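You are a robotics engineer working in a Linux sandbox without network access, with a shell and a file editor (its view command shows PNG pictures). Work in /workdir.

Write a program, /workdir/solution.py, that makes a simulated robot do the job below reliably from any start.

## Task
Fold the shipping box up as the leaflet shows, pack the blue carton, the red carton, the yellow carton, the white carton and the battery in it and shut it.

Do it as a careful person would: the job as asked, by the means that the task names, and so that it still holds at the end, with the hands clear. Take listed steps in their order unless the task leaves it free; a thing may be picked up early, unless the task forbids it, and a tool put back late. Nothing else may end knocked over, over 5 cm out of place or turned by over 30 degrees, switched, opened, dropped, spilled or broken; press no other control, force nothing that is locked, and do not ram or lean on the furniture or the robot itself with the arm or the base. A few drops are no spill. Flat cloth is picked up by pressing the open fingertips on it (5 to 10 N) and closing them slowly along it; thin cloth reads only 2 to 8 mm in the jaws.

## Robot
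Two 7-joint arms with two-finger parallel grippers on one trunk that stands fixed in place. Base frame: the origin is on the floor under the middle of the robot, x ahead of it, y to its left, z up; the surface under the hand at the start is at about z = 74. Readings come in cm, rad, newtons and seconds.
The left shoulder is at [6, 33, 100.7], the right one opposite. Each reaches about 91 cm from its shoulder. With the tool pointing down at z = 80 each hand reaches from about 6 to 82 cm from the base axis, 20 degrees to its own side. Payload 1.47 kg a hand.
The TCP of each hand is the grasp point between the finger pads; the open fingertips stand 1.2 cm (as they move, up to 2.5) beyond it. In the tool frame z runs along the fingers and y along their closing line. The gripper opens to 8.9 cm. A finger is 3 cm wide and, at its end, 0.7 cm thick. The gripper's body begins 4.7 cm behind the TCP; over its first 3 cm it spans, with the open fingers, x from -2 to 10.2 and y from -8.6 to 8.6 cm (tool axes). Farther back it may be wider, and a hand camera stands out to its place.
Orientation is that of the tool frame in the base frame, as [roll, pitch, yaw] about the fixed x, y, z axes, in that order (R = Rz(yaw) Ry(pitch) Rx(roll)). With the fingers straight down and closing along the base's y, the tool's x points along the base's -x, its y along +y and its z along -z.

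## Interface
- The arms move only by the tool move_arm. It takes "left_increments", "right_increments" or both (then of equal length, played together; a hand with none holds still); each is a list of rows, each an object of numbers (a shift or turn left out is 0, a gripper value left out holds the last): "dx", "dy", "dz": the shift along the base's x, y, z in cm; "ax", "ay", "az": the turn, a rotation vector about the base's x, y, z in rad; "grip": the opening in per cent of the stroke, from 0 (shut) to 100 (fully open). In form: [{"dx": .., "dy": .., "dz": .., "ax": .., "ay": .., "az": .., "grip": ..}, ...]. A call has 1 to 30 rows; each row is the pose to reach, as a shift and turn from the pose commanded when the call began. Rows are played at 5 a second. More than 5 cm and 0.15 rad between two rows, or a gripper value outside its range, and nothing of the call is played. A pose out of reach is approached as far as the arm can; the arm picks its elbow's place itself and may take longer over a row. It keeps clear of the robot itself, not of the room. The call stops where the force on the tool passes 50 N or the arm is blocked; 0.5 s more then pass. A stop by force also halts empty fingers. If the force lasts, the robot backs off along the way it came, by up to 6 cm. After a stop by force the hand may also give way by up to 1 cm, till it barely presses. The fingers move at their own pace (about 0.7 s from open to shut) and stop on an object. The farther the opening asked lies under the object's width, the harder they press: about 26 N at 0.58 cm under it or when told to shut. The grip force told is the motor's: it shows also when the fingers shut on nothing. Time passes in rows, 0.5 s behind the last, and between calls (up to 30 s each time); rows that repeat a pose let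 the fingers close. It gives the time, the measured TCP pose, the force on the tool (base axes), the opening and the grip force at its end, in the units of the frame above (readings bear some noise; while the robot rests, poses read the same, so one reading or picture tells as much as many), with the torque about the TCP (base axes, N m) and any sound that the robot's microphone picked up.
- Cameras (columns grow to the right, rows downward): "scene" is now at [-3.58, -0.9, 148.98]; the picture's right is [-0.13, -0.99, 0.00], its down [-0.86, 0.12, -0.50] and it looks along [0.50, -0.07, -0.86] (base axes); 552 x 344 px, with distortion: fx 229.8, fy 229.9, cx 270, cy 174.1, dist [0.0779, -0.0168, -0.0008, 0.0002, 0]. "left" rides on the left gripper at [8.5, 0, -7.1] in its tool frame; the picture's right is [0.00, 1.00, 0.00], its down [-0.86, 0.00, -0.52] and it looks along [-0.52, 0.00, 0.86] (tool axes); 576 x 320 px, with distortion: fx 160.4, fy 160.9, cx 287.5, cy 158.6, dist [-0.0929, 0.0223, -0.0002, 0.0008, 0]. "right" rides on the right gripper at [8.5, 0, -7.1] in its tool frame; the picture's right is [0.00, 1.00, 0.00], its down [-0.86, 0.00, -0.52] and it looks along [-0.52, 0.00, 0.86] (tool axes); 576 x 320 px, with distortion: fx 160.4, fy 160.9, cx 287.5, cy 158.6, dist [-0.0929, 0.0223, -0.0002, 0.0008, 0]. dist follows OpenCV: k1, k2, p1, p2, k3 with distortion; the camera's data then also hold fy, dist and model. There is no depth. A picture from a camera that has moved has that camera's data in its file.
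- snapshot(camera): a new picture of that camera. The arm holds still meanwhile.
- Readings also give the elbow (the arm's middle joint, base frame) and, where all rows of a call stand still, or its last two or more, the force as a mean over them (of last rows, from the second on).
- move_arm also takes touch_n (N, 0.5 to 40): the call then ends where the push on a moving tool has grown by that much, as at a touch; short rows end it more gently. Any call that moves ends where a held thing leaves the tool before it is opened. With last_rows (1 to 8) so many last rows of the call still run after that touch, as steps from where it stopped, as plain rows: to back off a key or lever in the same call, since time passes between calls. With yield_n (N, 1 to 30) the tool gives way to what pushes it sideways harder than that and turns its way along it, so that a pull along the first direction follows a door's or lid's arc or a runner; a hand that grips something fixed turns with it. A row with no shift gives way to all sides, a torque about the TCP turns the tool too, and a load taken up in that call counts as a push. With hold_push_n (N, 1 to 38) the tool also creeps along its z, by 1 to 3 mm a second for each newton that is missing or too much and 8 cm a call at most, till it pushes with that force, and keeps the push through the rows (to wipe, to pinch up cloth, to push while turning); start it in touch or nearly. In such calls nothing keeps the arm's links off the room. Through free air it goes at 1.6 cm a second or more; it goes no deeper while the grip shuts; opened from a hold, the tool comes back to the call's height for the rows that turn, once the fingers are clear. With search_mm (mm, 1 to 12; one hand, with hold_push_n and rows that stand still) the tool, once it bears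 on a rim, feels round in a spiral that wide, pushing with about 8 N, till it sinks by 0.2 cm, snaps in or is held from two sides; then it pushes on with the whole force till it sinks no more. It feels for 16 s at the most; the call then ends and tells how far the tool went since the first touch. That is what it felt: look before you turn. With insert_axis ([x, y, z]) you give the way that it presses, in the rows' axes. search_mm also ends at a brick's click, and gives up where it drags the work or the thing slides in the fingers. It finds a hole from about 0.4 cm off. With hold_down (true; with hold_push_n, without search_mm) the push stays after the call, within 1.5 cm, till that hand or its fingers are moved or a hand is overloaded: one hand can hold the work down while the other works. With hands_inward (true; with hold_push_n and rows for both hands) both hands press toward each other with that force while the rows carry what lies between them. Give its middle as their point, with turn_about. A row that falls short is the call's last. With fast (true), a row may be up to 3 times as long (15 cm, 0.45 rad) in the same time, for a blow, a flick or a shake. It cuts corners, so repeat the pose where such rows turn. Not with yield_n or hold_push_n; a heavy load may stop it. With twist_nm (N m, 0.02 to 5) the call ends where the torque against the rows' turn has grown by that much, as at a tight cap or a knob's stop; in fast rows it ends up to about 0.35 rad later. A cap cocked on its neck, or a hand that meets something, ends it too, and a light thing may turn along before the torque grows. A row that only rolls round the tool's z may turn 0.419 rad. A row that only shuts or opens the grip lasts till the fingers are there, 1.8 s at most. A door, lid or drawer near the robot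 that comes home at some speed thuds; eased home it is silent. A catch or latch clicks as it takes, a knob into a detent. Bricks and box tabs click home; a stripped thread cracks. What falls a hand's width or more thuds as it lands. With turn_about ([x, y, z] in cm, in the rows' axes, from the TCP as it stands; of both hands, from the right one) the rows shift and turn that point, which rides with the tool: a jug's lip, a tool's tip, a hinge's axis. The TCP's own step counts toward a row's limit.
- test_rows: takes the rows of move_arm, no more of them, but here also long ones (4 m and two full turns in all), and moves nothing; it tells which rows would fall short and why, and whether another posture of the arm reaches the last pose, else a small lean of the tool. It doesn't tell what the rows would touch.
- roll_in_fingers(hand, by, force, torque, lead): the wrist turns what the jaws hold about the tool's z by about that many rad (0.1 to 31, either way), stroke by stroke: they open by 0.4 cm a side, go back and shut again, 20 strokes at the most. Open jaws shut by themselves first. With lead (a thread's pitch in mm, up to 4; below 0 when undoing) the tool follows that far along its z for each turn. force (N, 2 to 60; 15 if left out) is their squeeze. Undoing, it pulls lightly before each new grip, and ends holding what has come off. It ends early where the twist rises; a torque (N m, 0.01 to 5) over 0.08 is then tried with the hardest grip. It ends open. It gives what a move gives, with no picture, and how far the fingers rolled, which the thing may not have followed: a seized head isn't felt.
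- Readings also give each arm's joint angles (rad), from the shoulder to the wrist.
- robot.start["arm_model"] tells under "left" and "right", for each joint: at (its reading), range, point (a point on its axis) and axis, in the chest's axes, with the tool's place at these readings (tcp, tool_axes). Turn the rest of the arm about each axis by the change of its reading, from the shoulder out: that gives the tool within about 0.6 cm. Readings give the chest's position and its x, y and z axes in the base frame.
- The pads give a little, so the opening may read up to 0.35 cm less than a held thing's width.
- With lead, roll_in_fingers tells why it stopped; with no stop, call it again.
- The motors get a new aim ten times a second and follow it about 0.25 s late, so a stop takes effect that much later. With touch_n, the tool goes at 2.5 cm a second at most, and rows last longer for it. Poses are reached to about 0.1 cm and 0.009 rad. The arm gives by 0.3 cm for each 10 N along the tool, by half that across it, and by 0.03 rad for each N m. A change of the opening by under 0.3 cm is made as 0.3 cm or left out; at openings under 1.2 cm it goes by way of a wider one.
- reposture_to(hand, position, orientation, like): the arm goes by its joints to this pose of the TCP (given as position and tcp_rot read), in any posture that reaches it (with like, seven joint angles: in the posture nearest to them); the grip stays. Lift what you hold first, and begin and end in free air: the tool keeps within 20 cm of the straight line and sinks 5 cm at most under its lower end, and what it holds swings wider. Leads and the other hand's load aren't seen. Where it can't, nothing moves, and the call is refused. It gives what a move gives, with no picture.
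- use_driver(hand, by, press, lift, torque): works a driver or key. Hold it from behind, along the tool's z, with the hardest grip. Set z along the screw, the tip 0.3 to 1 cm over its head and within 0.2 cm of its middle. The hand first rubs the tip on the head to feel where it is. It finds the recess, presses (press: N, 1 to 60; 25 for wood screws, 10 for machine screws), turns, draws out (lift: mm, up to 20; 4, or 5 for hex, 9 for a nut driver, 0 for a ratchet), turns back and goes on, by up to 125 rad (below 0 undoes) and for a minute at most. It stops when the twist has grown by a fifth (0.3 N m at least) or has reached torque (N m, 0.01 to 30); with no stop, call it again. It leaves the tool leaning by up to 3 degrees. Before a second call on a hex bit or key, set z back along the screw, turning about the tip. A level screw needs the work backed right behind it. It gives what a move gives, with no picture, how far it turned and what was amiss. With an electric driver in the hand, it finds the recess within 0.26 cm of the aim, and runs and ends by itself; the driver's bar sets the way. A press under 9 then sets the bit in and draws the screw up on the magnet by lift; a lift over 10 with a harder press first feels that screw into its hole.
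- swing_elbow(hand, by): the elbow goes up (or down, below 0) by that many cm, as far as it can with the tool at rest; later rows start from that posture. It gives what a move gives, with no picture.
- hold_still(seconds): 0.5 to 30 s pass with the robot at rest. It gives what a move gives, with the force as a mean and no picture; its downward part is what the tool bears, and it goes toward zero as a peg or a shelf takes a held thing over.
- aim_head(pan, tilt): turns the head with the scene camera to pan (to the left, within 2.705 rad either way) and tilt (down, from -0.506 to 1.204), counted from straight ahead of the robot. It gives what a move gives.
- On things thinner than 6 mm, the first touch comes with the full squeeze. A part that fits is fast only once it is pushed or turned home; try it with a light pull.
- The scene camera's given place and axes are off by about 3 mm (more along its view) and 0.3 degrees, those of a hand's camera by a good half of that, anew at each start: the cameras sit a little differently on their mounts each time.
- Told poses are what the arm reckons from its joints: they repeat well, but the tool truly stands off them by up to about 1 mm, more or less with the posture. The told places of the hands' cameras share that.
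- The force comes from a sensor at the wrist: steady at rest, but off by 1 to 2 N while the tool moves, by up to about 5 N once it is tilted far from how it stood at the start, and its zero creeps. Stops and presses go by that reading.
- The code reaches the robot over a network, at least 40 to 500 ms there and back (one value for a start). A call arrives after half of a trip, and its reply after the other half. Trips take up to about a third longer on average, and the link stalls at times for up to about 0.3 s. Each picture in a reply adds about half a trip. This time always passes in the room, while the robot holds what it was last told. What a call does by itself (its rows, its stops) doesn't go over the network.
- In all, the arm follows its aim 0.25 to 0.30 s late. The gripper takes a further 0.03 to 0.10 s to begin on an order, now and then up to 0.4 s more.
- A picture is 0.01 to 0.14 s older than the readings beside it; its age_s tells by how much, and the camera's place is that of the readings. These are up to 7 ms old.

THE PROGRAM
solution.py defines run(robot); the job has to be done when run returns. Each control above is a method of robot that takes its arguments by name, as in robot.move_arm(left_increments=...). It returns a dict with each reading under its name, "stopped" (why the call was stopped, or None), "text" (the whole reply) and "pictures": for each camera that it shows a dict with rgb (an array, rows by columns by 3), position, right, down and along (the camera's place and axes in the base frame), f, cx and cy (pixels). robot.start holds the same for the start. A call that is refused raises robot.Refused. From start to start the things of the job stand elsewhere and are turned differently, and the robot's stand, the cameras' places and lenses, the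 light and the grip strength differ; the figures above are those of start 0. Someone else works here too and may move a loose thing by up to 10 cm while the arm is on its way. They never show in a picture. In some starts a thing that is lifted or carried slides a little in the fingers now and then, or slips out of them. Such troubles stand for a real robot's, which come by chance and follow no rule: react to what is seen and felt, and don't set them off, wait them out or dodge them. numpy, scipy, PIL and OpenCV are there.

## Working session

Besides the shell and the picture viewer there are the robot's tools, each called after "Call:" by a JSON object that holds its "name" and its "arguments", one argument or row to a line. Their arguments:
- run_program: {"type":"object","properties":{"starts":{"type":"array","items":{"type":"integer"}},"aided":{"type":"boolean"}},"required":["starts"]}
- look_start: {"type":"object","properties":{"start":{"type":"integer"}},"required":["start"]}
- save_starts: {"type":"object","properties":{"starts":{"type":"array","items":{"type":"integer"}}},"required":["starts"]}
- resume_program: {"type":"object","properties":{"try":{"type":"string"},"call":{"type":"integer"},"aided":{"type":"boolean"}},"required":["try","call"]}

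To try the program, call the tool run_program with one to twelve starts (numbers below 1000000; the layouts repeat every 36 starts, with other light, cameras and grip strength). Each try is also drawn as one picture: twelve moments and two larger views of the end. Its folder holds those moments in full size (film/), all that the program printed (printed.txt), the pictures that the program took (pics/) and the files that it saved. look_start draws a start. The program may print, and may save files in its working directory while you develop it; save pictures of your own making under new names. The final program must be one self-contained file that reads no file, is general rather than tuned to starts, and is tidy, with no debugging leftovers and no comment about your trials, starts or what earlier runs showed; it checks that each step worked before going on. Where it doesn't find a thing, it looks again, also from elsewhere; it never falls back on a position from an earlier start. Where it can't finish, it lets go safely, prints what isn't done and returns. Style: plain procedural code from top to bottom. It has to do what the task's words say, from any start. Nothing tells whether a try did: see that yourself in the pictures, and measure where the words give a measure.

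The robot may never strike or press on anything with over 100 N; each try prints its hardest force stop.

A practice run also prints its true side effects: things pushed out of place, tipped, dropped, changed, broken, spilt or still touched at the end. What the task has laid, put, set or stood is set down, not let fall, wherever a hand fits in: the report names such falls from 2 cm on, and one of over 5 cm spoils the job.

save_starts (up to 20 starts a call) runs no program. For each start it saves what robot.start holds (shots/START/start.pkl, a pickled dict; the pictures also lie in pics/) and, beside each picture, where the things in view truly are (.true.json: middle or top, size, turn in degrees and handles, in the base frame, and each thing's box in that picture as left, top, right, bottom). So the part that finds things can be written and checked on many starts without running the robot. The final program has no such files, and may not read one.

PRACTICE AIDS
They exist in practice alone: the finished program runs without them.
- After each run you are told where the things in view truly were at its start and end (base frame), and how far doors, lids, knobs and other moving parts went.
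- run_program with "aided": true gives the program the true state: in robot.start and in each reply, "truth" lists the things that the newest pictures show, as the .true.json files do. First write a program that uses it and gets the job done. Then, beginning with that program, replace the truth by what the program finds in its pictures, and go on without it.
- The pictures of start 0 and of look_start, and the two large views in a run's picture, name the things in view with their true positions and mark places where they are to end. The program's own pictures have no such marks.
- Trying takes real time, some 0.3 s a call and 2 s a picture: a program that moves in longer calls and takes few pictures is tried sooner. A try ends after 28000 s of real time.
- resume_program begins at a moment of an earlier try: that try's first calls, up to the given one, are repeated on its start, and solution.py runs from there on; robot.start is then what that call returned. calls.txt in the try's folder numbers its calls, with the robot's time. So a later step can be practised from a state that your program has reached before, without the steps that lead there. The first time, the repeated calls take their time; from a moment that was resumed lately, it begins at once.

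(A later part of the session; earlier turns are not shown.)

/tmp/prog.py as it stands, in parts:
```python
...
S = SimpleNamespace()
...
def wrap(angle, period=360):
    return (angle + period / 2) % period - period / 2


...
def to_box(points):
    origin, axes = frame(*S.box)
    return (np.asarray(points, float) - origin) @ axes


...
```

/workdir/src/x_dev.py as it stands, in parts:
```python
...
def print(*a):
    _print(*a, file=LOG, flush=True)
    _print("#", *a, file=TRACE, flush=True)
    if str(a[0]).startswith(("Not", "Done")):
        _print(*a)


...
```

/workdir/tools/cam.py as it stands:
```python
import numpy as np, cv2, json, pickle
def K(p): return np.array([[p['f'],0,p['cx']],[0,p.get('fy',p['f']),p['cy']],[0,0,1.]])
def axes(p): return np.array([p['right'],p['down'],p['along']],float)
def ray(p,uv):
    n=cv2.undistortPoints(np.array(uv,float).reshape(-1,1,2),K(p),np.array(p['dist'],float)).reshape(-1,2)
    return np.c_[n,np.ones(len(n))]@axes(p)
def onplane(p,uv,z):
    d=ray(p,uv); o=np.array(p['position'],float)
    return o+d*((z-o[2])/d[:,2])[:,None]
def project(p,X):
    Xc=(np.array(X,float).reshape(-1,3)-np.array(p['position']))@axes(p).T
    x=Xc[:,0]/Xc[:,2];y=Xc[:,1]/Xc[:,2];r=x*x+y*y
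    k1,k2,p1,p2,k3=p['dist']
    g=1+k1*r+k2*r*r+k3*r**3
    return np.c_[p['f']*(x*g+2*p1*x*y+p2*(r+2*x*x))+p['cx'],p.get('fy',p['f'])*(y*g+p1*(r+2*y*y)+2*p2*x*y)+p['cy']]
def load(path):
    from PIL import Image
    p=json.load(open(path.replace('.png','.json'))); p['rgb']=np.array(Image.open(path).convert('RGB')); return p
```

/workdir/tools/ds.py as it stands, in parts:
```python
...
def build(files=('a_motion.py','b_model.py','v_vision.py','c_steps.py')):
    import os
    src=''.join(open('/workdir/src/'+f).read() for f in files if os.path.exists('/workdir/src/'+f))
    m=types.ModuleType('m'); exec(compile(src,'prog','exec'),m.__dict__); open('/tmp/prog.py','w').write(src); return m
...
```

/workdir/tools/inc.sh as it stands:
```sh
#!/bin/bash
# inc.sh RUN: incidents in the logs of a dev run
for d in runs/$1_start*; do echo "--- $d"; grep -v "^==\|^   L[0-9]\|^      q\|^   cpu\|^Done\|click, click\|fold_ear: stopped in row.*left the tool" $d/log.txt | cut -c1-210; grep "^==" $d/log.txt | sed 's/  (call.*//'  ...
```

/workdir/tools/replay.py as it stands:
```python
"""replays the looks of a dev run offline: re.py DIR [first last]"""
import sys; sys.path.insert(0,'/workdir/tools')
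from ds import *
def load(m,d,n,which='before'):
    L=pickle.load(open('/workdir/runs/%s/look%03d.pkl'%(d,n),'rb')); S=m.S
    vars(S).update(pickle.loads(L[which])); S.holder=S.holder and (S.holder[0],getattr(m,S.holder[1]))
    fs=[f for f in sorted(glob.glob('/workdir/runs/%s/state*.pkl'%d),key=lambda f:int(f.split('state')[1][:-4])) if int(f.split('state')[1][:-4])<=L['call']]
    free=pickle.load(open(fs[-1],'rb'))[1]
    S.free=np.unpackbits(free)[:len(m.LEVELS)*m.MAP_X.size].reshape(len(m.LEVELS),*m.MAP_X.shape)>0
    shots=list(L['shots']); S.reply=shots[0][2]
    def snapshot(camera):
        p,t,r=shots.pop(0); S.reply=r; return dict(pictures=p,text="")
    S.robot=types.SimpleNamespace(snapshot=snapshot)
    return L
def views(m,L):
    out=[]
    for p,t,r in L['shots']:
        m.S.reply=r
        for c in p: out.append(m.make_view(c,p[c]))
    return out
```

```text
truly, at the start (base frame, cm): shipping box middle [51.4, 5.6, 74.1], turned -102.0 degrees; carton middle [51.7, -19.2, 75.0], turned -41.0 degrees; shipping box inside top [51.6, 5.5, 74.3], turned -102.0 degrees; carton middle [53.3, 24.5, 75.0], turned -7.0 degrees; carton middle [63.2, -23.2, 74.9], turned -82.0 degrees; carton middle [50.0, 31.6, 75.0], turned -21.0 degrees; battery middle [66.9, 23.4, 74.8], turned -144.0 degrees; polish bottle middle [44.2, 37.0, 78.4], turned -90.0 degrees; shipping box left front ear middle [44.4, 19.0, 74.1], turned to -0.0 degrees (shut 90.0, open 0.0); oil bottle middle [44.2, 43.5, 77.8], turned -90.0 degrees; pick tin middle [37.2, 40.5, 75.4], turned -90.0 degrees; shipping box left side middle [53.9, 16.9, 74.1], turned to 0.0 degrees (shut 90.0, open 0.0); duster middle [59.8, 41.1, 76.0], its own corners [[53.4, 48.3, 76.8], [58.5, 40.3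, 74.1], [56.9, 35.9, 75.9], [65.0, 49.0, 74.1]], 26% lying open; lube bottle middle [44.2, 49.5, 77.0], turned -90.0 degrees; shipping box wall top middle [39.4, 8.2, 74.1], turned to -0.0 degrees (shut 90.0, open 0.0); shipping box front wall middle [42.0, 7.6, 74.1], turned to -0.0 degrees (shut 90.0, open 0.0)
truly, at the end (base frame, cm): shipping box inside top [42.2, 1.1, 74.3], turned -91.0 degrees; shipping box right lid wing middle [42.1, -7.7, 76.9], turned to 87.8 degrees (shut 90.0, open 0.0); shipping box left lid wing middle [42.3, 9.9, 76.9], turned to 87.8 degrees (shut 90.0, open 0.0); shipping box right side middle [41.9, -8.0, 76.6], turned to 90.0 degrees (shut 90.0, open 0.0); shipping box left side middle [42.1, 10.3, 76.6], turned to 90.0 degrees (shut 90.0, open 0.0); polish bottle middle [44.2, 37.0, 78.4], turned -90.0 degrees; shipping box lid middle [42.4, 1.1, 78.8], turned to 91.0 degrees (shut 90.0, open 0.0); pick tin middle [37.2, 40.5, 75.4], turned -90.0 degrees; shipping box wall top middle [35.1, 1.2, 79.0], turned to 79.2 degrees (shut 90.0, open 0.0); oil bottle middle [44.2, 43.5, 77.8], turned -90.0 degrees; shipping box back wall middle [49.1, 1.0, 76.6], turned to 90.7 degrees (shut 90.0, open 0.0); shipping box inner wall middle [35.5, 1.2, 76.7], turned to 99.8 degrees (shut 90.0, open 0.0); shipping box front wall middle [34.8, 1.2, 76.6], turned to 89.5 degrees (shut 90.0, open 0.0); duster middle [59.8, 41.1, 76.0], its own corners [[53.4, 48.3, 76.8], [58.5, 40.3, 74.1], [56.9, 35.9, 75.9], [65.0, 49.0, 74.1]], 26% lying open; lube bottle middle [44.2, 49.5, 77.0], turned -90.0 degrees; fret eraser middle [37.2, 48.5, 75.5], turned 0.0 degrees
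truly, parts that move: shipping box left front ear turns from 90 (shut) to 0 (open) degrees: -0 at the start, -10.2 to 166.2 on the way, 89.6 at the end; shipping box left side turns from 90 (shut) to 0 (open) degrees: 0 at the start, 0 to 139.4 on the way, 90 at the end; shipping box wall top turns from 90 (shut) to 0 (open) degrees: -0 at the start, -0 to 86.7 on the way, 79.2 at the end; shipping box front wall turns from 90 (shut) to 0 (open) degrees: -0 at the start, -0 to 91.2 on the way, 89.5 at the end; shipping box left back ear turns from 90 (shut) to 0 (open) degrees: 0 at the start, -10.2 to 167.6 on the way, 95.4 at the end; shipping box right side turns from 90 (shut) to 0 (open) degrees: 0 at the start, 0 to 140.2 on the way, 90 at the end; shipping box right back ear turns from 90 (shut) to 0 (open) degrees: 0 at the start, -11.8 to 166 on the way, 95.6 at the end; shipping box right front ear turns from 90 (shut) to 0 (open) degrees: -0 at the start, -11.8 to 166 on the way, 89.6 at the end
Done: the box is folded, packed and shut.

start 93: the program ran to its end; ended at 672 s after 330 calls; force stops 0; side effects: none; picture: runs/081_start93/film.png
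truly, at the start (base frame, cm): shipping box middle [47.3, 8.5, 74.1], turned -110.0 degrees; carton middle [37.6, -19.1, 75.0], turned 166.0 degrees; shipping box inside top [47.4, 8.4, 74.3], turned -110.0 degrees; carton middle [32.5, 26.2, 75.0], turned -170.0 degrees; carton middle [50.0, -18.5, 74.9], turned 101.0 degrees; carton middle [49.3, 31.7, 75.0], turned -89.0 degrees; battery middle [68.3, 30.5, 74.8], turned -177.0 degrees; polish bottle middle [39.2, 47.0, 78.4], turned -90.0 degrees; duster middle [54.8, 51.1, 76.0], its own corners [[48.4, 58.3, 76.8], [53.5, 50.3, 74.1], [51.9, 45.9, 75.9], [60.0, 59.0, 74.1]], 26% lying open; oil bottle middle [39.2, 53.5, 77.8], turned -90.0 degrees; pick tin middle [32.2, 50.5, 75.4], turned -90.0 degrees; lube bottle middle [39.2, 59.5, 77.0], turned -90.0 degrees; shipping box left front ear middle [42.1, 22.7, 74.1], turned to -0.0 degrees (shut 90.0, open 0.0); shipping box left side middle [51.2, 19.4, 74.1], turned to 0.0 degrees (shut 90.0, open 0.0); shipping box right side middle [43.3, -2.4, 74.1], turned to 0.0 degrees (shut 90.0, open 0.0); shipping box right back ear middle [52.2, -5.6, 74.1], turned to 0.0 degrees (shut 90.0, open 0.0)
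truly, at the end (base frame, cm): shipping box inside top [41.9, 1.2, 74.3], turned -90.0 degrees; shipping box right lid wing middle [41.8, -7.6, 77.0], turned to 87.9 degrees (shut 90.0, open 0.0); shipping box right side middle [41.6, -7.9, 76.6], turned to 90.6 degrees (shut 90.0, open 0.0); shipping box left lid wing middle [41.9, 10.0, 77.0], turned to 87.8 degrees (shut 90.0, open 0.0); shipping box left side middle [41.7, 10.4, 76.6], turned to 90.0 degrees (shut 90.0, open 0.0); shipping box lid middle [42.1, 1.2, 78.8], turned to 90.9 degrees (shut 90.0, open 0.0); shipping box wall top middle [34.8, 1.2, 79.0], turned to 78.4 degrees (shut 90.0, open 0.0); shipping box back wall middle [48.8, 1.2, 76.6], turned to 90.5 degrees (shut 90.0, open 0.0); shipping box inner wall middle [35.2, 1.2, 76.7], turned to 100.5 degrees (shut 90.0, open 0.0); shipping box front wall middle [34.5, 1.2, 76.6], turned to 89.5 degrees (shut 90.0, open 0.0); polish bottle middle [39.2, 47.0, 78.4], turned -90.0 degrees; pick tin middle [32.2, 50.5, 75.4], turned -90.0 degrees; oil bottle middle [39.2, 53.5, 77.8], turned -90.0 degrees; duster middle [54.8, 51.1, 76.0], its own corners [[48.4, 58.3, 76.8], [53.5, 50.3, 74.1], [51.9, 45.9, 75.9], [60.0, 59.0, 74.1]], 26% lying open; lube bottle middle [39.2, 59.5, 77.0], turned -90.0 degrees; fret eraser middle [32.2, 58.5, 75.5], turned 0.0 degrees
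truly, parts that move: shipping box left front ear turns from 90 (shut) to 0 (open) degrees: -0 at the start, -10.8 to 166.6 on the way, 89.6 at the end; shipping box left side turns from 90 (shut) to 0 (open) degrees: 0 at the start, 0 to 139.7 on the way, 90 at the end; shipping box right side turns from 90 (shut) to 0 (open) degrees: 0 at the start, 0 to 141.5 on the way, 90.6 at the end; shipping box right back ear turns from 90 (shut) to 0 (open) degrees: 0 at the start, -14.6 to 166 on the way, 95.4 at the end; shipping box left back ear turns from 90 (shut) to 0 (open) degrees: 0 at the start, -10.7 to 168.2 on the way, 96.2 at the end; shipping box front wall turns from 90 (shut) to 0 (open) degrees: -0 at the start, -0 to 91.1 on the way, 89.5 at the end; shipping box wall top turns from 90 (shut) to 0 (open) degrees: -0 at the start, -0 to 85 on the way, 78.4 at the end; shipping box inner wall turns from 90 (shut) to 0 (open) degrees: 0 at the start, 0 to 123.7 on the way, 100.5 at the end
Done: the box is folded, packed and shut.

start 100: the program ran to its end; ended at 627 s after 331 calls; force stops 0; side effects: none; picture: runs/081_start100/film.png
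truly, at the start (base frame, cm): shipping box middle [57.9, 0.0, 74.1], turned -89.0 degrees; carton middle [66.7, -20.4, 75.0], turned 153.0 degrees; shipping box inside top [58.0, 0.0, 74.3], turned -89.0 degrees; carton middle [57.0, 26.4, 75.0], turned 76.0 degrees; carton middle [57.4, -28.2, 74.9], turned 150.0 degrees; carton middle [64.0, 21.4, 75.0], turned -110.0 degrees; battery middle [79.3, 20.5, 74.8], turned 74.0 degrees; polish bottle middle [54.2, 37.0, 78.4], turned -90.0 degrees; shipping box left front ear middle [48.0, 11.4, 74.1], turned to -0.0 degrees (shut 90.0, open 0.0); pick tin middle [47.2, 40.5, 75.4], turned -90.0 degrees; oil bottle middle [54.2, 43.5, 77.8], turned -90.0 degrees; shipping box left side middle [57.7, 11.6, 74.1], turned to 0.0 degrees (shut 90.0, open 0.0); shipping box right front ear middle [48.3, -11.7, 74.1], turned to -0.0 degrees (shut 90.0, open 0.0); fret eraser middle [47.2, 48.5, 75.5], turned 0.0 degrees; lube bottle middle [54.2, 49.5, 77.0], turned -90.0 degrees; shipping box wall top middle [45.6, -0.2, 74.1], turned to -0.0 degrees (shut 90.0, open 0.0)
truly, at the end (base frame, cm): shipping box inside top [50.8, 0.2, 74.3], turned -91.0 degrees; shipping box left lid wing middle [51.0, 9.0, 77.0], turned to 87.8 degrees (shut 90.0, open 0.0); shipping box right lid wing middle [50.7, -8.6, 77.0], turned to 87.7 degrees (shut 90.0, open 0.0); shipping box right side middle [50.5, -9.0, 76.6], turned to 89.5 degrees (shut 90.0, open 0.0); shipping box left side middle [50.8, 9.4, 76.6], turned to 90.1 degrees (shut 90.0, open 0.0); polish bottle middle [54.2, 37.0, 78.4], turned -90.0 degrees; shipping box lid middle [51.1, 0.2, 78.8], turned to 90.7 degrees (shut 90.0, open 0.0); shipping box wall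 top middle [43.8, 0.3, 79.0], turned to 78.9 degrees (shut 90.0, open 0.0); pick tin middle [47.2, 40.5, 75.4], turned -90.0 degrees; shipping box inner wall middle [44.2, 0.3, 76.7], turned to 100.1 degrees (shut 90.0, open 0.0); shipping box back wall middle [57.8, 0.1, 76.6], turned to 90.7 degrees (shut 90.0, open 0.0); oil bottle middle [54.2, 43.5, 77.8], turned -90.0 degrees; shipping box front wall middle [43.5, 0.3, 76.6], turned to 89.5 degrees (shut 90.0, open 0.0); duster middle [69.8, 41.1, 76.0], its own corners [[63.4, 48.3, 76.8], [68.5, 40.3, 74.1], [66.8, 36.0, 75.9], [75.0, 49.0, 74.1]], 26% lying open; fret eraser middle [47.2, 48.5, 75.5], turned 0.0 degrees; lube bottle middle [54.2, 49.5, 77.0], turned -90.0 degrees
truly, parts that move: shipping box left front ear turns from 90 (shut) to 0 (open) degrees: -0 at the start, -14.3 to 166.3 on the way, 89.6 at the end; shipping box left side turns from 90 (shut) to 0 (open) degrees: 0 at the start, 0 to 141.4 on the way, 90.1 at the end; shipping box right front ear turns from 90 (shut) to 0 (open) degrees: -0 at the start, -10.3 to 166.7 on the way, 89.6 at the end; shipping box wall top turns from 90 (shut) to 0 (open) degrees: -0 at the start, -0 to 86.2 on the way, 78.9 at the end; shipping box left back ear turns from 90 (shut) to 0 (open) degrees: 0 at the start, -14.2 to 167.2 on the way, 95.1 at the end; shipping box left lid wing turns from 90 (shut) to 0 (open) degrees: 0 at the start, 0 to 103 on the way, 87.8 at the end; shipping box back wall turns from 90 (shut) to 0 (open) degrees: -0 at the start, -1.6 to 90.7 on the way, 90.7 at the end; shipping box right side turns from 90 (shut) to 0 (open) degrees: 0 at the start, 0 to 139.5 on the way, 89.5 at the end
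Done: the box is folded, packed and shut.

start 104: the program ran to its end; ended at 677 s after 343 calls; force stops 0; side effects: none; picture: runs/081_start104/film.png
truly, at the start (base frame, cm): shipping box middle [45.2, -9.6, 74.1], turned -75.0 degrees; carton middle [52.3, -27.6, 75.0], turned 83.0 degrees; shipping box inside top [45.3, -9.5, 74.3], turned -75.0 degrees; carton middle [34.5, 16.2, 75.0], turned -21.0 degrees; carton middle [67.7, -31.6, 74.9], turned 130.0 degrees; carton middle [45.7, 11.2, 75.0], turned -62.0 degrees; battery middle [48.6, 19.4, 74.8], turned -135.0 degrees; shipping box right front ear middle [38.8, -23.3, 74.1], turned to -0.0 degrees (shut 90.0, open 0.0); shipping box right side middle [48.2, -20.7, 74.1], turned to 0.0 degrees (shut 90.0, open 0.0); shipping box front wall middle [35.9, -12.1, 74.1], turned to -0.0 degrees (shut 90.0, open 0.0); shipping box wall top middle [33.3, -12.8, 74.1], turned to -0.0 degrees (shut 90.0, open 0.0); shipping box inner wall middle [30.7, -13.6, 74.1], turned to 0.0 degrees (shut 90.0, open 0.0); polish bottle middle [39.2, 32.0, 78.4], turned -90.0 degrees; shipping box right back ear middle [57.4, -18.1, 74.1], turned to 0.0 degrees (shut 90.0, open 0.0); shipping box left back ear middle [51.2, 4.1, 74.1], turned to 0.0 degrees (shut 90.0, open 0.0); shipping box left side middle [42.1, 1.6, 74.1], turned to 0.0 degrees (shut 90.0, open 0.0)
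truly, at the end (base frame, cm): shipping box inside top [42.7, -0.4, 74.3], turned -92.0 degrees; polish bottle middle [39.2, 32.0, 78.4], turned -90.0 degrees; shipping box left lid wing middle [43.0, 8.4, 77.0], turned to 87.8 degrees (shut 90.0, open 0.0); shipping box right lid wing middle [42.5, -9.2, 77.0], turned to 87.8 degrees (shut 90.0, open 0.0); shipping box left side middle [42.8, 8.8, 76.6], turned to 90.1 degrees (shut 90.0, open 0.0); shipping box right side middle [42.3, -9.5, 76.6], turned to 89.8 degrees (shut 90.0, open 0.0); oil bottle middle [39.2, 38.5, 77.8], turned -90.0 degrees; shipping box lid middle [43.0, -0.4, 78.8], turned to 91.0 degrees (shut 90.0, open 0.0); pick tin middle [32.2, 35.5, 75.4], turned -90.0 degrees; duster middle [54.8, 36.1, 76.0], its own corners [[48.4, 43.3, 76.8], [53.5, 35.3, 74.1], [51.8, 30.9, 75.9], [60.0, 44.0, 74.1]], 26% lying open; shipping box wall top middle [35.7, -0.2, 79.0], turned to 77.0 degrees (shut 90.0, open 0.0); shipping box inner wall middle [36.1, -0.2, 76.7], turned to 102.0 degrees (shut 90.0, open 0.0); shipping box back wall middle [49.7, -0.6, 76.6], turned to 90.5 degrees (shut 90.0, open 0.0); shipping box front wall middle [35.4, -0.2, 76.6], turned to 89.6 degrees (shut 90.0, open 0.0); lube bottle middle [39.2, 44.5, 77.0], turned -90.0 degrees; fret eraser middle [32.2, 43.5, 75.5], turned 0.0 degrees
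truly, parts that move: shipping box right front ear turns from 90 (shut) to 0 (open) degrees: -0 at the start, -11.7 to 165.9 on the way, 89.6 at the end; shipping box right side turns from 90 (shut) to 0 (open) degrees: 0 at the start, 0 to 140.1 on the way, 89.8 at the end; shipping box front wall turns from 90 (shut) to 0 (open) degrees: -0 at the start, -0 to 91.2 on the way, 89.6 at the end; shipping box wall top turns from 90 (shut) to 0 (open) degrees: -0 at the start, -0 to 86 on the way, 77 at the end; shipping box inner wall turns from 90 (shut) to 0 (open) degrees: 0 at the start, 0 to 123.1 on the way, 102 at the end; shipping box right back ear turns from 90 (shut) to 0 (open) degrees: 0 at the start, -11.7 to 167.7 on the way, 95.5 at the end; shipping box left back ear turns from 90 (shut) to 0 (open) degrees: 0 at the start, -14.1 to 165.5 on the way, 95 at the end; shipping box left side turns from 90 (shut) to 0 (open) degrees: 0 at the start, 0 to 141.3 on the way, 90.1 at the end
Done: the box is folded, packed and shut.

start 102: the program ran to its end; ended at 760 s after 327 calls; force stops 0; side effects: none; picture: runs/081_start102/film.png
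truly, at the start (base frame, cm): shipping box middle [46.1, -5.1, 74.1], turned -91.0 degrees; carton middle [47.4, -27.2, 75.0], turned 55.0 degrees; shipping box inside top [46.3, -5.1, 74.3], turned -91.0 degrees; carton middle [36.4, 15.6, 75.0], turned -17.0 degrees; carton middle [59.8, -24.2, 74.9], turned -128.0 degrees; carton middle [47.9, 20.1, 75.0], turned 170.0 degrees; battery middle [58.5, 21.3, 74.8], turned -33.0 degrees; shipping box right front ear middle [36.2, -16.6, 74.1], turned to -0.0 degrees (shut 90.0, open 0.0); shipping box right side middle [46.0, -16.7, 74.1], turned to 0.0 degrees (shut 90.0, open 0.0); shipping box left front ear middle [36.5, 6.5, 74.1], turned to -0.0 degrees (shut 90.0, open 0.0); polish bottle middle [39.2, 32.0, 78.4], turned -90.0 degrees; shipping box left side middle [46.2, 6.4, 74.1], turned to 0.0 degrees (shut 90.0, open 0.0); shipping box right back ear middle [55.5, -16.8, 74.1], turned to 0.0 degrees (shut 90.0, open 0.0); shipping box front wall middle [36.5, -5.0, 74.1], turned to -0.0 degrees (shut 90.0, open 0.0); shipping box wall top middle [33.8, -5.0, 74.1], turned to -0.0 degrees (shut 90.0, open 0.0); shipping box inner wall middle [31.1, -5.0, 74.1], turned to 0.0 degrees (shut 90.0, open 0.0)
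truly, at the end (base frame, cm): shipping box inside top [42.0, -3.2, 74.3], turned -90.0 degrees; shipping box left lid wing middle [42.1, 5.5, 76.9], turned to 87.9 degrees (shut 90.0, open 0.0); shipping box left side middle [41.9, 5.9, 76.6], turned to 90.7 degrees (shut 90.0, open 0.0); shipping box right lid wing middle [42.0, -12.0, 76.9], turned to 87.9 degrees (shut 90.0, open 0.0); shipping box right side middle [41.8, -12.4, 76.6], turned to 90.6 degrees (shut 90.0, open 0.0); polish bottle middle [39.2, 32.0, 78.4], turned -90.0 degrees; shipping box lid middle [42.3, -3.2, 78.7], turned to 91.4 degrees (shut 90.0, open 0.0); shipping box wall top middle [35.0, -3.2, 79.0], turned to 78.9 degrees (shut 90.0, open 0.0); oil bottle middle [39.2, 38.5, 77.8], turned -90.0 degrees; pick tin middle [32.2, 35.5, 75.4], turned -90.0 degrees; shipping box inner wall middle [35.4, -3.2, 76.7], turned to 100.1 degrees (shut 90.0, open 0.0); shipping box back wall middle [49.0, -3.3, 76.6], turned to 90.6 degrees (shut 90.0, open 0.0); shipping box front wall middle [34.7, -3.2, 76.6], turned to 89.5 degrees (shut 90.0, open 0.0); duster middle [54.8, 36.1, 76.0], its own corners [[48.4, 43.3, 76.8], [53.5, 35.3, 74.1], [51.8, 30.9, 75.9], [60.0, 44.0, 74.1]], 26% lying open; lube bottle middle [39.2, 44.5, 77.0], turned -90.0 degrees; fret eraser middle [32.2, 43.5, 75.5], turned 0.0 degrees
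truly, parts that move: shipping box right front ear turns from 90 (shut) to 0 (open) degrees: -0 at the start, -11.2 to 168.2 on the way, 89.6 at the end; shipping box right side turns from 90 (shut) to 0 (open) degrees: 0 at the start, 0 to 139.9 on the way, 90.6 at the end; shipping box left front ear turns from 90 (shut) to 0 (open) degrees: -0 at the start, -10.8 to 166.8 on the way, 89.6 at the end; shipping box left side turns from 90 (shut) to 0 (open) degrees: 0 at the start, 0 to 139.7 on the way, 90.7 at the end; shipping box right back ear turns from 90 (shut) to 0 (open) degrees: 0 at the start, -11.2 to 166.4 on the way, 96.1 at the end; shipping box front wall turns from 90 (shut) to 0 (open) degrees: -0 at the start, -0 to 91.1 on the way, 89.5 at the end; shipping box wall top turns from 90 (shut) to 0 (open) degrees: -0 at the start, -0 to 87.9 on the way, 78.9 at the end; shipping box inner wall turns from 90 (shut) to 0 (open) degrees: 0 at the start, 0 to 133.8 on the way, 100.1 at the end
Done: the box is folded, packed and shut.

start 90: the program ran to its end; ended at 617 s after 331 calls; force stops 0; side effects: none; picture: runs/081_start90/film.png
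truly, at the start (base frame, cm): shipping box middle [56.8, -3.6, 74.1], turned -118.0 degrees; carton middle [56.9, -37.4, 75.0], turned -72.0 degrees; shipping box inside top [56.9, -3.7, 74.3], turned -118.0 degrees; carton middle [47.9, 17.9, 75.0], turned -71.0 degrees; carton middle [49.2, -26.6, 74.9], turned 176.0 degrees; carton middle [67.2, 14.4, 75.0], turned 68.0 degrees; battery middle [73.4, 20.6, 74.8], turned 114.0 degrees; shipping box right side middle [51.3, -13.8, 74.1], turned to 0.0 degrees (shut 90.0, open 0.0); shipping box right front ear middle [42.7, -9.2, 74.1], turned to -0.0 degrees (shut 90.0, open 0.0); lube bottle middle [54.2, 44.5, 77.0], turned -90.0 degrees; shipping box right back ear middle [59.7, -18.3, 74.1], turned to 0.0 degrees (shut 90.0, open 0.0); fret eraser middle [47.2, 43.5, 75.5], turned 0.0 degrees; oil bottle middle [54.2, 38.5, 77.8], turned -90.0 degrees; shipping box right lid wing middle [68.5, -21.8, 74.1], turned to 0.0 degrees (shut 90.0, open 0.0); shipping box front wall middle [48.3, 0.9, 74.1], turned to -0.0 degrees (shut 90.0, open 0.0); shipping box back wall middle [65.2, -8.1, 74.1], turned to -0.0 degrees (shut 90.0, open 0.0)
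truly, at the end (base frame, cm): shipping box inside top [50.8, -6.6, 74.3], turned -91.0 degrees; shipping box left lid wing middle [50.9, 2.1, 76.9], turned to 87.8 degrees (shut 90.0, open 0.0); shipping box left side middle [50.7, 2.5, 76.6], turned to 89.9 degrees (shut 90.0, open 0.0); shipping box right lid wing middle [50.7, -15.4, 76.9], turned to 87.8 degrees (shut 90.0, open 0.0); shipping box right side middle [50.4, -15.8, 76.6], turned to 90.0 degrees (shut 90.0, open 0.0); polish bottle middle [54.2, 32.0, 78.4], turned -90.0 degrees; shipping box lid middle [51.0, -6.6, 78.7], turned to 91.4 degrees (shut 90.0, open 0.0); shipping box wall top middle [43.7, -6.5, 79.0], turned to 79.3 degrees (shut 90.0, open 0.0); shipping box inner wall middle [44.1, -6.5, 76.7], turned to 99.7 degrees (shut 90.0, open 0.0); shipping box back wall middle [57.7, -6.7, 76.6], turned to 90.6 degrees (shut 90.0, open 0.0); shipping box front wall middle [43.4, -6.5, 76.6], turned to 89.5 degrees (shut 90.0, open 0.0); pick tin middle [47.2, 35.5, 75.4], turned -90.0 degrees; oil bottle middle [54.2, 38.5, 77.8], turned -90.0 degrees; duster middle [69.8, 36.1, 76.0], its own corners [[63.4, 43.3, 76.8], [68.5, 35.3, 74.1], [66.8, 31.0, 75.9], [75.0, 44.0, 74.1]], 26% lying open; fret eraser middle [47.2, 43.5, 75.5], turned 0.0 degrees; lube bottle middle [54.2, 44.5, 77.0], turned -90.0 degrees
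truly, parts that move: shipping box right side turns from 90 (shut) to 0 (open) degrees: 0 at the start, 0 to 140.3 on the way, 90 at the end; shipping box right front ear turns from 90 (shut) to 0 (open) degrees: -0 at the start, -12.1 to 166.3 on the way, 89.6 at the end; shipping box right back ear turns from 90 (shut) to 0 (open) degrees: 0 at the start, -12 to 166.1 on the way, 95 at the end; shipping box right lid wing turns from 90 (shut) to 0 (open) degrees: 0 at the start, 0 to 103.3 on the way, 87.8 at the end; shipping box front wall turns from 90 (shut) to 0 (open) degrees: -0 at the start, -0 to 91.3 on the way, 89.5 at the end; shipping box back wall turns from 90 (shut) to 0 (open) degrees: -0 at the start, -1.7 to 90.7 on the way, 90.6 at the end; shipping box left front ear turns from 90 (shut) to 0 (open) degrees: -0 at the start, -9.1 to 166.2 on the way, 89.6 at the end; shipping box left side turns from 90 (shut) to 0 (open) degrees: 0 at the start, 0 to 138.9 on the way, 89.9 at the end
Done: the box is folded, packed and shut.
```

```bash
cd /workdir; tools/inc.sh 081 | cut -c1-200; cat > tools/packed.py <<'EOF'
"""packed.py RUN...: where the items truly lie in the box at the last look before the lid is shut"""
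import sys; sys.path.insert(0,'/workdir/tools')
from replay import *
m=build(); S=m.S
for d in sorted(sum((glob.glob('/workdir/runs/%s*'%a) for a in sys.argv[1:]),[])):
    last=None
    for f in sorted(glob.glob(d+'/look*.pkl'))[::-1]:
        L=pickle.load(open(f,'rb'))
        if L['kind']=='look_at_box' and L['tag'].startswith(('packing','squaring')): break
    T={}
    for _,t,_ in L['shots']:
        for x in (t.get('things',t) if isinstance(t,dict) else t): T[(x['name'],tuple(x.get('centre',x.get('top'))))]=x
    S.box=pickle.loads(L['after'])['box']
    print(d.split('/')[-1],*['%.1f:(%.1f %.1f %.1f %d)'%(max(x['size']),*m.to_box(x['centre']),m.wrap(x['yaw']-S.box[2],180)) for x in sorted([x for x in T.values() if x['name'] in ('carton','battery')],key=lambda x:-max(x['size']))])
EOF
python tools/packed.py 080 081
```

```text
--- runs/081_start100
--- runs/081_start102
   NOTE c119 fold_front: stopped in row 4 (right hand): the held thing left the tool
   NOTE c120 play: stopped in row 1 (right hand): the held thing left the tool
--- runs/081_start104
   REFUSED reposture_to it found no way there; nothing moved
--- runs/081_start75
--- runs/081_start76
raising the front wall: the inner wall is not between the fingers
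   NOTE c138 fold_front: stopped in row 4 (left hand): the held thing left the tool
      2 == raising the front wall
--- runs/081_start79
   NOTE c118 fold_front: stopped in row 4 (right hand): the held thing left the tool
--- runs/081_start83
--- runs/081_start85
   NOTE c121 fold_front: stopped in row 4 (right hand): the held thing left the tool
   NOTE c305 carry: stopped in row 5 (left hand): the held thing left the tool
packing the items: stopped in row 5 (left hand): the held thing left the tool; the commanded pose is now the measured one
   NOTE c320 carry: stopped in row 5 (left hand): the held thing left the tool
packing the items: stopped in row 5 (left hand): the held thing left the tool; the commanded pose is now the measured one
      7 == packing the items
--- runs/081_start87
--- runs/081_start89
--- runs/081_start90
   NOTE c118 fold_front: stopped in row 4 (left hand): the held thing left the tool
--- runs/081_start93
080_start205 8.8:(0.4 -5.4 1.3 0) 8.8:(0.3 5.4 1.3 0) 5.8:(0.6 0.1 1.2 -89) 5.2:(-2.9 -0.1 1.3 -89) 4.8:(4.8 -0.1 1.1 -89)
080_start215 8.8:(0.4 -5.3 1.3 0) 8.8:(0.1 5.5 1.3 0) 5.8:(0.6 0.2 1.2 89) 5.2:(-2.9 0.2 1.3 89) 4.8:(4.8 -0.2 1.1 -89)
080_start218 8.8:(0.5 -5.4 1.3 0) 8.8:(0.3 5.5 1.3 0) 5.8:(1.0 0.2 1.2 -89) 5.2:(-2.8 0.0 1.3 -89) 4.8:(4.8 -0.1 1.1 -89)
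080_start222 8.8:(0.6 -5.4 1.3 0) 8.8:(0.6 5.3 1.3 0) 5.8:(1.2 0.2 1.2 89) 5.2:(-2.9 -0.1 1.3 -89) 4.8:(4.9 0.1 1.1 -89)
080_start235 8.8:(0.3 -5.4 1.3 0) 8.8:(0.5 5.4 1.3 0) 5.8:(0.6 0.1 1.2 -89) 5.2:(-2.8 -0.1 1.3 -89) 4.8:(4.9 0.3 1.1 -89)
080_start240 8.8:(0.6 -5.4 1.3 0) 8.8:(0.5 5.4 1.3 0) 5.8:(0.4 0.2 1.2 89) 5.2:(-2.8 0.1 1.3 -89) 4.8:(4.8 0.3 1.1 89)
080_start243 8.8:(0.7 -5.5 1.3 0) 8.8:(0.3 5.3 1.3 0) 5.8:(1.2 -0.0 1.2 -89) 5.2:(-2.9 0.1 1.3 89) 4.8:(4.8 -0.0 1.1 -89)
080_start249 8.8:(0.4 -5.3 1.3 0) 8.8:(0.3 5.3 1.3 0) 5.8:(1.2 0.3 1.2 -88) 5.2:(-2.9 0.1 1.3 89) 4.8:(4.9 0.1 1.1 89)
080_start266 8.8:(0.5 -5.5 1.3 0) 8.8:(0.5 5.4 1.3 0) 5.8:(0.6 0.2 1.2 89) 5.2:(-2.8 -0.1 1.3 89) 4.8:(4.9 -0.1 1.1 -89)
080_start268 8.8:(0.5 -5.3 1.3 0) 8.8:(0.3 5.5 1.3 0) 5.8:(0.6 0.3 1.2 -88) 5.2:(-2.8 0.1 1.3 -89) 4.8:(4.9 0.3 1.1 -89)
080_start272 8.8:(0.2 -5.4 1.3 0) 8.8:(0.4 5.3 1.3 0) 5.8:(0.6 0.2 1.2 -89) 5.2:(-2.8 -0.1 1.3 89) 4.8:(4.9 0.1 1.1 -89)
080_start46 8.8:(0.4 -5.4 1.3 0) 8.8:(0.3 5.5 1.3 0) 5.8:(1.1 0.2 1.2 89) 5.2:(-3.0 -0.1 1.3 -89) 4.8:(4.8 -0.1 1.1 89)
081_start100 8.8:(0.4 -5.4 1.3 0) 8.8:(0.2 5.4 1.3 0) 5.8:(0.7 0.2 1.2 -87) 5.2:(-2.8 -0.1 1.3 -89) 4.8:(4.8 -0.7 1.1 -89)
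081_start102 8.8:(0.6 -5.4 1.3 0) 8.8:(0.4 5.4 1.3 0) 5.8:(1.3 0.1 1.2 -89) 5.2:(-2.8 -0.4 1.3 -89) 4.8:(5.0 -0.1 1.1 -88)
081_start104 8.8:(0.5 -5.5 1.3 0) 8.8:(0.4 5.4 1.3 0) 5.8:(0.6 0.0 1.2 -89) 5.2:(-2.7 -0.3 1.3 -89) 4.8:(4.9 -0.4 1.1 -89)
081_start75 8.8:(0.4 -5.5 1.3 0) 8.8:(0.4 5.4 1.3 0) 5.8:(1.1 0.1 1.2 89) 5.2:(-2.9 -0.2 1.3 89) 4.8:(4.8 0.2 1.1 89)
081_start76 8.8:(0.3 -5.4 1.3 0) 8.8:(0.5 5.4 1.3 0) 5.8:(0.6 -0.0 1.2 -89) 5.2:(-2.8 -0.4 1.3 -89) 4.8:(4.9 -0.0 1.1 -89)
081_start79 8.8:(0.2 -5.3 1.3 0) 8.8:(0.3 5.4 1.3 0) 5.8:(0.5 0.1 1.2 89) 5.2:(-2.9 -0.1 1.3 89) 4.8:(4.9 -0.2 1.1 89)
081_start83 8.8:(0.5 -5.4 1.3 0) 8.8:(0.5 5.5 1.3 0) 5.8:(1.1 0.1 1.2 -89) 5.2:(-2.7 0.1 1.3 89) 4.8:(5.0 0.1 1.1 -89)
081_start85 8.8:(0.4 -5.4 1.3 0) 8.8:(0.4 5.5 1.3 0) 5.8:(0.5 0.1 1.2 -89) 5.2:(-2.9 -0.1 1.3 -89) 4.8:(4.8 -0.1 1.1 -89)
081_start87 8.8:(0.3 -5.5 1.3 0) 8.8:(0.4 5.4 1.3 0) 5.8:(0.5 0.1 1.2 89) 5.2:(-2.8 -0.3 1.3 89) 4.8:(4.9 -0.2 1.1 89)
081_start89 8.8:(0.5 -5.4 1.3 0) 8.8:(0.5 5.4 1.3 0) 5.8:(0.5 0.0 1.2 89) 5.2:(-2.8 0.0 1.3 89) 4.8:(4.8 0.1 1.1 89)
081_start90 8.8:(0.5 -5.4 1.3 0) 8.8:(0.4 5.4 1.3 0) 5.8:(1.0 0.2 1.2 89) 5.2:(-2.9 -0.0 1.3 -89) 4.8:(4.8 0.1 1.1 -89)
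081_start93 8.8:(0.5 -5.3 1.3 0) 8.8:(0.3 5.4 1.3 0) 5.8:(1.2 0.1 1.2 -88) 5.2:(-2.9 -0.1 1.3 -89) 4.8:(4.8 0.1 1.1 -89)
```

```bash
cd /workdir; grep -n -B4 -A12 "raising the front wall: the inner" runs/081_start76/log.txt | cut -c1-200; cat tools/t.sh; tools/t.sh 081 76 "raising the front" 42 150; echo; tools/t.sh 081 75 "raising the front" 20 150
```

```text
17-   L11 box 50.1 5.5 -5 err -0.09 0.02 0.6 ls=82 lfe=99(95) rs=83 rfe=102(97)
18-== raising the front wall  (call 93, t=173)
19-   L12 box 49.9 5.3 -5 err -0.11 -0.01 0.5 ls=81 lfe=99(95) rs=82 rfe=102(97)
20-   L13 box 49.8 5.4 -5 err -0.11 0.06 -0.2 ls=82 lfe=99(95) rs=91 rfe=102(97)
21:raising the front wall: the inner wall is not between the fingers
22-   L14 box 50.0 5.4 -5 err -0.07 0.08 -0.0 ls=81 lfe=99(95) rs=83 rfe=102(97)
23-== raising the front wall  (call 116, t=211)
24-   L15 box 50.1 5.4 -5 err -0.12 0.08 0.2 ls=81 lfe=99(95) rs=92 rfe=102(97)
25-   L16 box 50.1 5.4 -5 err -0.15 -0.04 0.2 fw=38 wt=4 iw=23 ls=81 lfe=99(95) rs=92 rfe=102(97)
26-== locking the front wall  (call 133, t=245)
27-   NOTE c138 fold_front: stopped in row 4 (left hand): the held thing left the tool
28-   NOTE c150 shear_front: heard: click, click
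29-   L17 box 50.1 5.5 -5 err -0.18 0.09 0.4
30-== drawing the box near  (call 157, t=290)
31-   L18 box 49.9 5.6 -4 err -0.20 0.10 -0.2
32-   L19 box 45.2 5.8 -5 err -0.22 0.03 0.3
33-== folding the left back ear  (call 166, t=302)
#!/bin/bash
# t.sh run start pattern n : trace from the first line that matches
grep -A$4 -m1 "$3" runs/$1_start$2/trace.txt | sed -E 's/ q\[[^]]*\]//g; s/ t[0-9]+ / /; s/\[ +/[/g; s/ +/ /g; s/\. /.0 /g' | cut -c1-${5:-140}
# == raising the front wall (call 93, t=173)
c94 let_go/904 [-1.1 21.0 17.0 ] g0.00 F[0.5 -0.5 -0.1] | [1.0 -2.2 6.4] g0.00 F[-0.7 -0.3 -0.3]
c95 park/264 [-1.1 21.0 17.0 ] g0.00 F[0.2 -0.1 -0.2] | [3.0 -20.9 17.0 ] g0.00 F[-0.4 0.2 -0.2]
# L12 box 49.9 5.3 -5 err -0.11 -0.01 0.5 ls=81 lfe=99(95) rs=82 rfe=102(97)
c99 hold_side/860 [-0.9 21.2 17.0 ] g0.00 F[0.2 -0.2 0.1] | [2.5 -9.8 6.0 ] g4.60 F[-0.0 0.1 0.2]
c100 hold_side/861 [-0.9 21.2 17.0 ] g0.00 F[0.2 -0.1 0.0 ] | [2.5 -9.7 3.5] g4.60 F[0.0 0.0 0.]
c101 hold_side/863 [-0.9 21.2 17.0 ] g0.00 F[0.4 -0.3 0.0 ] | [2.5 -9.1 0.9] g0.28 F[-1.8 -1.4 4.6]
# L13 box 49.8 5.4 -5 err -0.11 0.06 -0.2 ls=82 lfe=99(95) rs=91 rfe=102(97)
c104 move_box/919 [-0.6 21.2 17.0 ] g0.00 F[0.4 -0.2 0.0 ] | [2.7 -9.2 2.2] g0.28 F[-0.1 -0.2 -0.2]
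c105 lift_front/1067 [-15.4 1.2 -1.4] g8.51 F[0.3 -0.1 0.2] | [2.5 -9.2 0.6] g0.28 F[-0.1 -0.2 -0.1]
c106 lift_front/1068 [-11.6 1.2 4.7] g8.51 F[0.2 -0.1 -0.1] | [2.5 -9.2 0.6] g0.28 F[-0.0 -0.2 -0.2]
c107 lift_front/1074 [-9.0 1.2 7.4] g8.51 F[-0.1 -0.4 -0.3] | [2.8 -9.2 1.6] g0.32 F[-2.2 -4.1 16.2]
c108 lift_front/1078 [-3.4 1.2 8.1] g8.51 F[0.4 0.2 -0.6] | [2.8 -9.2 1.6] g0.32 F[-2.6 -4.3 16.5]
c109 crease_inner_wall/1088 [-7.6 1.2 7.7] g0.00 F[0.2 0.1 -0.4] | [2.8 -9.1 1.6] g0.32 F[-2.2 -4.1 16.3]
# raising the front wall: the inner wall is not between the fingers
c110 back_off/1605 [-8.2 2.9 15.4] g0.00 F[0.2 0.5 -0.5] | [2.8 -9.1 1.6] g0.32 F[-1.6 -3.4 15.6]
c111 back_off/1605 [-8.2 2.9 15.4] g0.00 F[0.3 -0.1 -0.4] | [2.5 -8.9 9.5] g2.28 F[-0.2 -0.1 -0.2]
c112 park/264 [-0.8 21.1 17.0 ] g0.00 F[0.2 0.1 -0.2] | [2.8 -20.8 17.0 ] g0.00 F[-0.1 0.1 -0.1]
c113 recover/1588 [-0.9 21.0 17.0 ] g0.00 F[0.1 0.1 0.0 ] | [2.9 -20.9 17.0 ] g0.00 F[-0.6 0.1 -0.5]
# L14 box 50.0 5.4 -5 err -0.07 0.08 -0.0 ls=81 lfe=99(95) rs=83 rfe=102(97)
# == raising the front wall (call 116, t=211)
c117 hold_side/860 [-1.1 21.0 17.0 ] g0.00 F[0.4 0.3 -0.2] | [2.6 -9.8 6.1] g4.60 F[-0.6 0.0 0.1]
c118 hold_side/861 [-1.1 21.0 17.0 ] g0.00 F[0.3 0.2 -0.1] | [2.5 -9.8 3.5] g4.60 F[-0.2 0.2 0.0 ]
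c119 hold_side/863 [-1.1 21.0 17.0 ] g0.00 F[0.3 0.1 0.0 ] | [2.6 -9.2 0.9] g0.28 F[-0.4 -0.9 4.8]
# L15 box 50.1 5.4 -5 err -0.12 0.08 0.2 ls=81 lfe=99(95) rs=92 rfe=102(97)
c122 move_box/919 [-1.1 21.0 17.0 ] g0.00 F[0.2 0.1 -0.1] | [2.7 -9.3 2.3] g0.28 F[-0.7 -0.9 1.6]
c123 lift_front/1067 [-15.4 1.1 -1.3] g8.51 F[0.3 0.0 0.1] | [2.5 -9.2 0.6] g0.28 F[-0.6 -0.3 0.1]
c124 lift_front/1068 [-11.7 1.2 4.8] g8.56 F[-0.9 0.2 -1.7] | [2.5 -9.2 0.7] g0.32 F[-0.2 -0.2 2.9]
c125 lift_front/1074 [-9.0 1.1 7.4] g8.56 F[-2.0 1.1 0.0 ] | [2.6 -9.2 0.9] g0.32 F[0.5 -1.7 6.3]
c126 lift_front/1078 [-3.5 1.2 8.2] g8.56 F[-1.5 -0.2 0.5] | [2.6 -9.2 0.9] g0.32 F[0.1 -1.5 6.4]
c127 crease_inner_wall/1088 [-7.7 1.1 7.7] g0.32 F[-1.8 -0.2 0.1] | [2.6 -9.2 0.9] g0.32 F[1.0 -1.3 5.8]
c128 crease_inner_wall/1091 [-11.8 1.1 5.1] g0.32 F[0.7 -0.2 3.3] | [2.5 -9.1 0.9] g0.28 F[0.6 0.3 5.4]
c129 crease_inner_wall/1092 [-11.8 1.1 5.1] g0.32 F[0.9 -0.0 2.9] | [2.5 -9.1 0.9] g0.28 F[0.7 0.4 5.5]
c130 crease_inner_wall/1093 [-14.0 1.1 11.4] g2.99 F[0.2 0.5 0.1] | [2.5 -9.1 0.9] g0.28 F[0.9 -0.6 5.4]
c131 park/264 [-0.8 21.0 17.0 ] g0.00 F[-0.2 0.2 -0.1] | [2.5 -9.1 0.9] g0.28 F[0.4 -0.4 5.9]
# L16 box 50.1 5.4 -5 err -0.15 -0.04 0.2 fw=38 wt=4 iw=23 ls=81 lfe=99(95) rs=92 rfe=102(97)
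# == locking the front wall (call 133, t=245)
c134 fold_front/1137 [-3.7 1.2 6.8] g0.00 F[-2.8 0.3 2.8] | [2.5 -9.1 0.9] g0.32 F[0.7 -0.1 5.7]
c135 fold_front/1138 [-6.2 1.2 6.7] g5.29 F[-0.2 1.5 3.3] | [2.5 -9.1 0.9] g0.32 F[0.6 -0.2 5.5]
c136 fold_front/1139 [-5.8 1.2 4.8] g4.49 F[0.4 1.0 4.3] | [2.5 -9.1 0.9] g0.32 F[0.4 -0.6 6.0 ]
c137 fold_front/1147 [-5.9 1.2 3.8] g3.47 F[1.9 1.2 2.8] | [2.5 -9.1 0.9] g0.32 F[0.3 -0.4 5.5]
# NOTE c138 fold_front: stopped in row 4 (left hand): the held thing left the tool
c138 fold_front/1147 [-6.0 1.2 3.4] g2.76 F[0.1 -0.2 1.2] | [2.5 -9.1 0.9] g0.28 F[0.2 -0.1 0.9]

# == raising the front wall (call 92, t=182)
c93 let_go/904 [-2.3 20.9 17.0 ] g0.00 F[-0.2 -0.1 0.3] | [0.9 -2.2 6.7] g0.00 F[-1.2 0.7 0.8]
c94 park/264 [-2.3 20.9 17.0 ] g0.00 F[0.0 -0.1 0.3] | [4.3 -20.6 17.0 ] g0.00 F[-0.4 0.5 0.0 ]
# L12 box 47.6 -8.0 -9 err -0.05 -0.03 -0.2 ls=81 lfe=99 rs=84
c98 hold_side/860 [-2.1 21.1 17.0 ] g0.00 F[-0.1 -0.3 0.1] | [2.5 -9.8 6.1] g4.61 F[-0.5 -0.3 0.5]
c99 hold_side/861 [-2.1 21.1 17.0 ] g0.00 F[0.0 -0.2 0.2] | [2.5 -9.9 3.5] g4.61 F[-0.4 -0.1 0.7]
c100 hold_side/863 [-2.1 21.1 17.0 ] g0.00 F[-0.2 -0.2 0.1] | [2.5 -9.2 0.9] g0.29 F[-1.6 -1.8 8.4]
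# L13 box 47.6 -8.1 -9 err 0.01 0.01 -0.2 ls=81 lfe=99 rs=91
c103 move_box/919 [-2.2 21.1 17.0 ] g0.00 F[0.0 -0.2 0.2] | [2.7 -9.1 2.3] g0.29 F[-1.1 -0.8 3.5]
c104 lift_front/1067 [-15.4 1.2 -1.4] g8.55 F[-0.0 -0.1 0.2] | [2.4 -9.1 0.6] g0.29 F[-1.6 -0.4 2.9]
c105 lift_front/1068 [-11.7 1.2 4.8] g8.61 F[-2.1 0.6 -1.1] | [2.5 -9.1 0.7] g0.29 F[0.2 -0.8 3.8]
c106 lift_front/1074 [-9.0 1.2 7.5] g8.61 F[-2.5 1.1 0.6] | [2.6 -9.1 0.9] g0.29 F[0.9 -0.8 6.7]
c107 lift_front/1078 [-3.4 1.1 8.2] g8.61 F[-1.6 0.1 0.5] | [2.6 -9.1 0.9] g0.32 F[0.9 -1.1 6.3]
c108 crease_inner_wall/1088 [-7.7 1.2 7.7] g0.32 F[-2.2 -0.2 0.0 ] | [2.6 -9.1 0.9] g0.32 F[1.1 -1.2 6.5]
c109 crease_inner_wall/1091 [-11.7 1.2 5.2] g0.32 F[-0.7 0.7 4.6] | [2.5 -9.0 0.9] g0.29 F[-0.8 -0.7 6.9]
c110 crease_inner_wall/1092 [-11.7 1.2 5.1] g0.29 F[-0.5 0.4 4.4] | [2.5 -9.0 0.9] g0.29 F[-0.4 -0.6 6.1]
c111 crease_inner_wall/1093 [-14.0 1.1 11.4] g2.99 F[0.0 -0.3 0.0 ] | [2.5 -9.0 0.9] g0.29 F[1.3 -0.3 5.2]
c112 park/264 [-2.3 20.9 17.1] g0.00 F[0.0 -0.3 0.2] | [2.5 -9.0 0.9] g0.29 F[0.3 -0.6 6.4]
# L14 box 47.7 -8.0 -9 err -0.00 -0.04 -0.3 fw=40 iw=25 ls=80 lfe=99 rs=92
# q l7:0.7..3.1
# == locking the front wall (call 114, t=222)
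```

```bash
cd /workdir; cat tools/leaf.py | head -20; ls view | head -40; grep -c ":?" runs/08[01]*/log.txt | tr '\n' ' '; grep -h -A1 "carry.*left the tool" runs/08[01]*/trace.txt | sed -E 's/ q\[[^]]*\]//g' | cut -c1-160
```

```text
import sys,glob; sys.path.insert(0,'tools')
from cam import *
from PIL import Image
fs=sorted(glob.glob('runs/005_start0/pics/*right.png'))[1:]
TL=np.array([97.9,14.4,100.8]);TR=np.array([92.8,-27.1,100.6]);BL=np.array([83.0,16.2,74.6])
W,H=1890,1340
u,v=np.meshgrid(np.linspace(0,1,W),np.linspace(0,1,H))
P=TL+u[...,None]*(TR-TL)+v[...,None]*(BL-TL)
out=np.zeros((H,W,3),np.uint8)
for i,f in enumerate(fs[:12]):
    p=load(f); uv=project(p,P.reshape(-1,3)).reshape(H,W,2).astype(np.float32)
    im=cv2.remap(p['rgb'],uv[...,0],uv[...,1],cv2.INTER_CUBIC)
    r,c=divmod(i,4)
    vs=[0,0.39,0.69,1.01];us=[0,0.26,0.5,0.74,1.01]
    m=(v>=vs[r])&(v<vs[r+1])&(u>=us[c])&(u<us[c+1])
    out[m]=im[m]
Image.fromarray(out).save('view/a.png')
# blank
c=np.array([49.65,-0.7,74.3]);a=np.radians(-20);B=np.array([[np.cos(a),-np.sin(a),0],[np.sin(a),np.cos(a),0],[0,0,1]])
sc=30
a.png
b.png
blank.png
c.png
leaflet.png
m.png
runs/080_start205/log.txt:1 runs/080_start215/log.txt:1 runs/080_start218/log.txt:1 runs/080_start222/log.txt:1 runs/080_start235/log.txt:1 runs/080_start240/log.txt:1 runs/080_start243/log.txt:1 runs/080_start249/log.txt:1 runs/080_start266/log.txt:1 runs/080_start268/log.txt:1 runs/080_start272/log.txt:1 runs/080_start46/log.txt:1 runs/081_start100/log.txt:1 runs/081_start102/log.txt:1 runs/081_start104/log.txt:1 runs/081_start75/log.txt:1 runs/081_start76/log.txt:1 runs/081_start79/log.txt:1 runs/081_start83/log.txt:1 runs/081_start85/log.txt:1 runs/081_start87/log.txt:1 runs/081_start89/log.txt:1 runs/081_start90/log.txt:1 runs/081_start93/log.txt:1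 #    NOTE c302 carry: stopped in row 16 (left hand): the held thing left the tool
c302 t585 carry/1365 [ 0.8 15.6  8.4] g0.00 F[1.2 0.6 0.2] | [  6.3 -20.1  16.9] g0.00 F[0.8 0.  0.6]
--
#    NOTE c305 carry: stopped in row 5 (left hand): the held thing left the tool
c305 t672 carry/1368 [15.2 21.3  7.7] g0.00 F[-0.6  0.6 -0.4] | [  1.1 -21.   17. ] g0.00 F[-0.4 -0.1 -0.1]
--
#    NOTE c320 carry: stopped in row 5 (left hand): the held thing left the tool
c320 t696 carry/1368 [14.9 23.   7.7] g0.00 F[-0.8  0.1 -0.6] | [  1.1 -21.   17. ] g0.00 F[-0.1 -0.2 -0.5]
```

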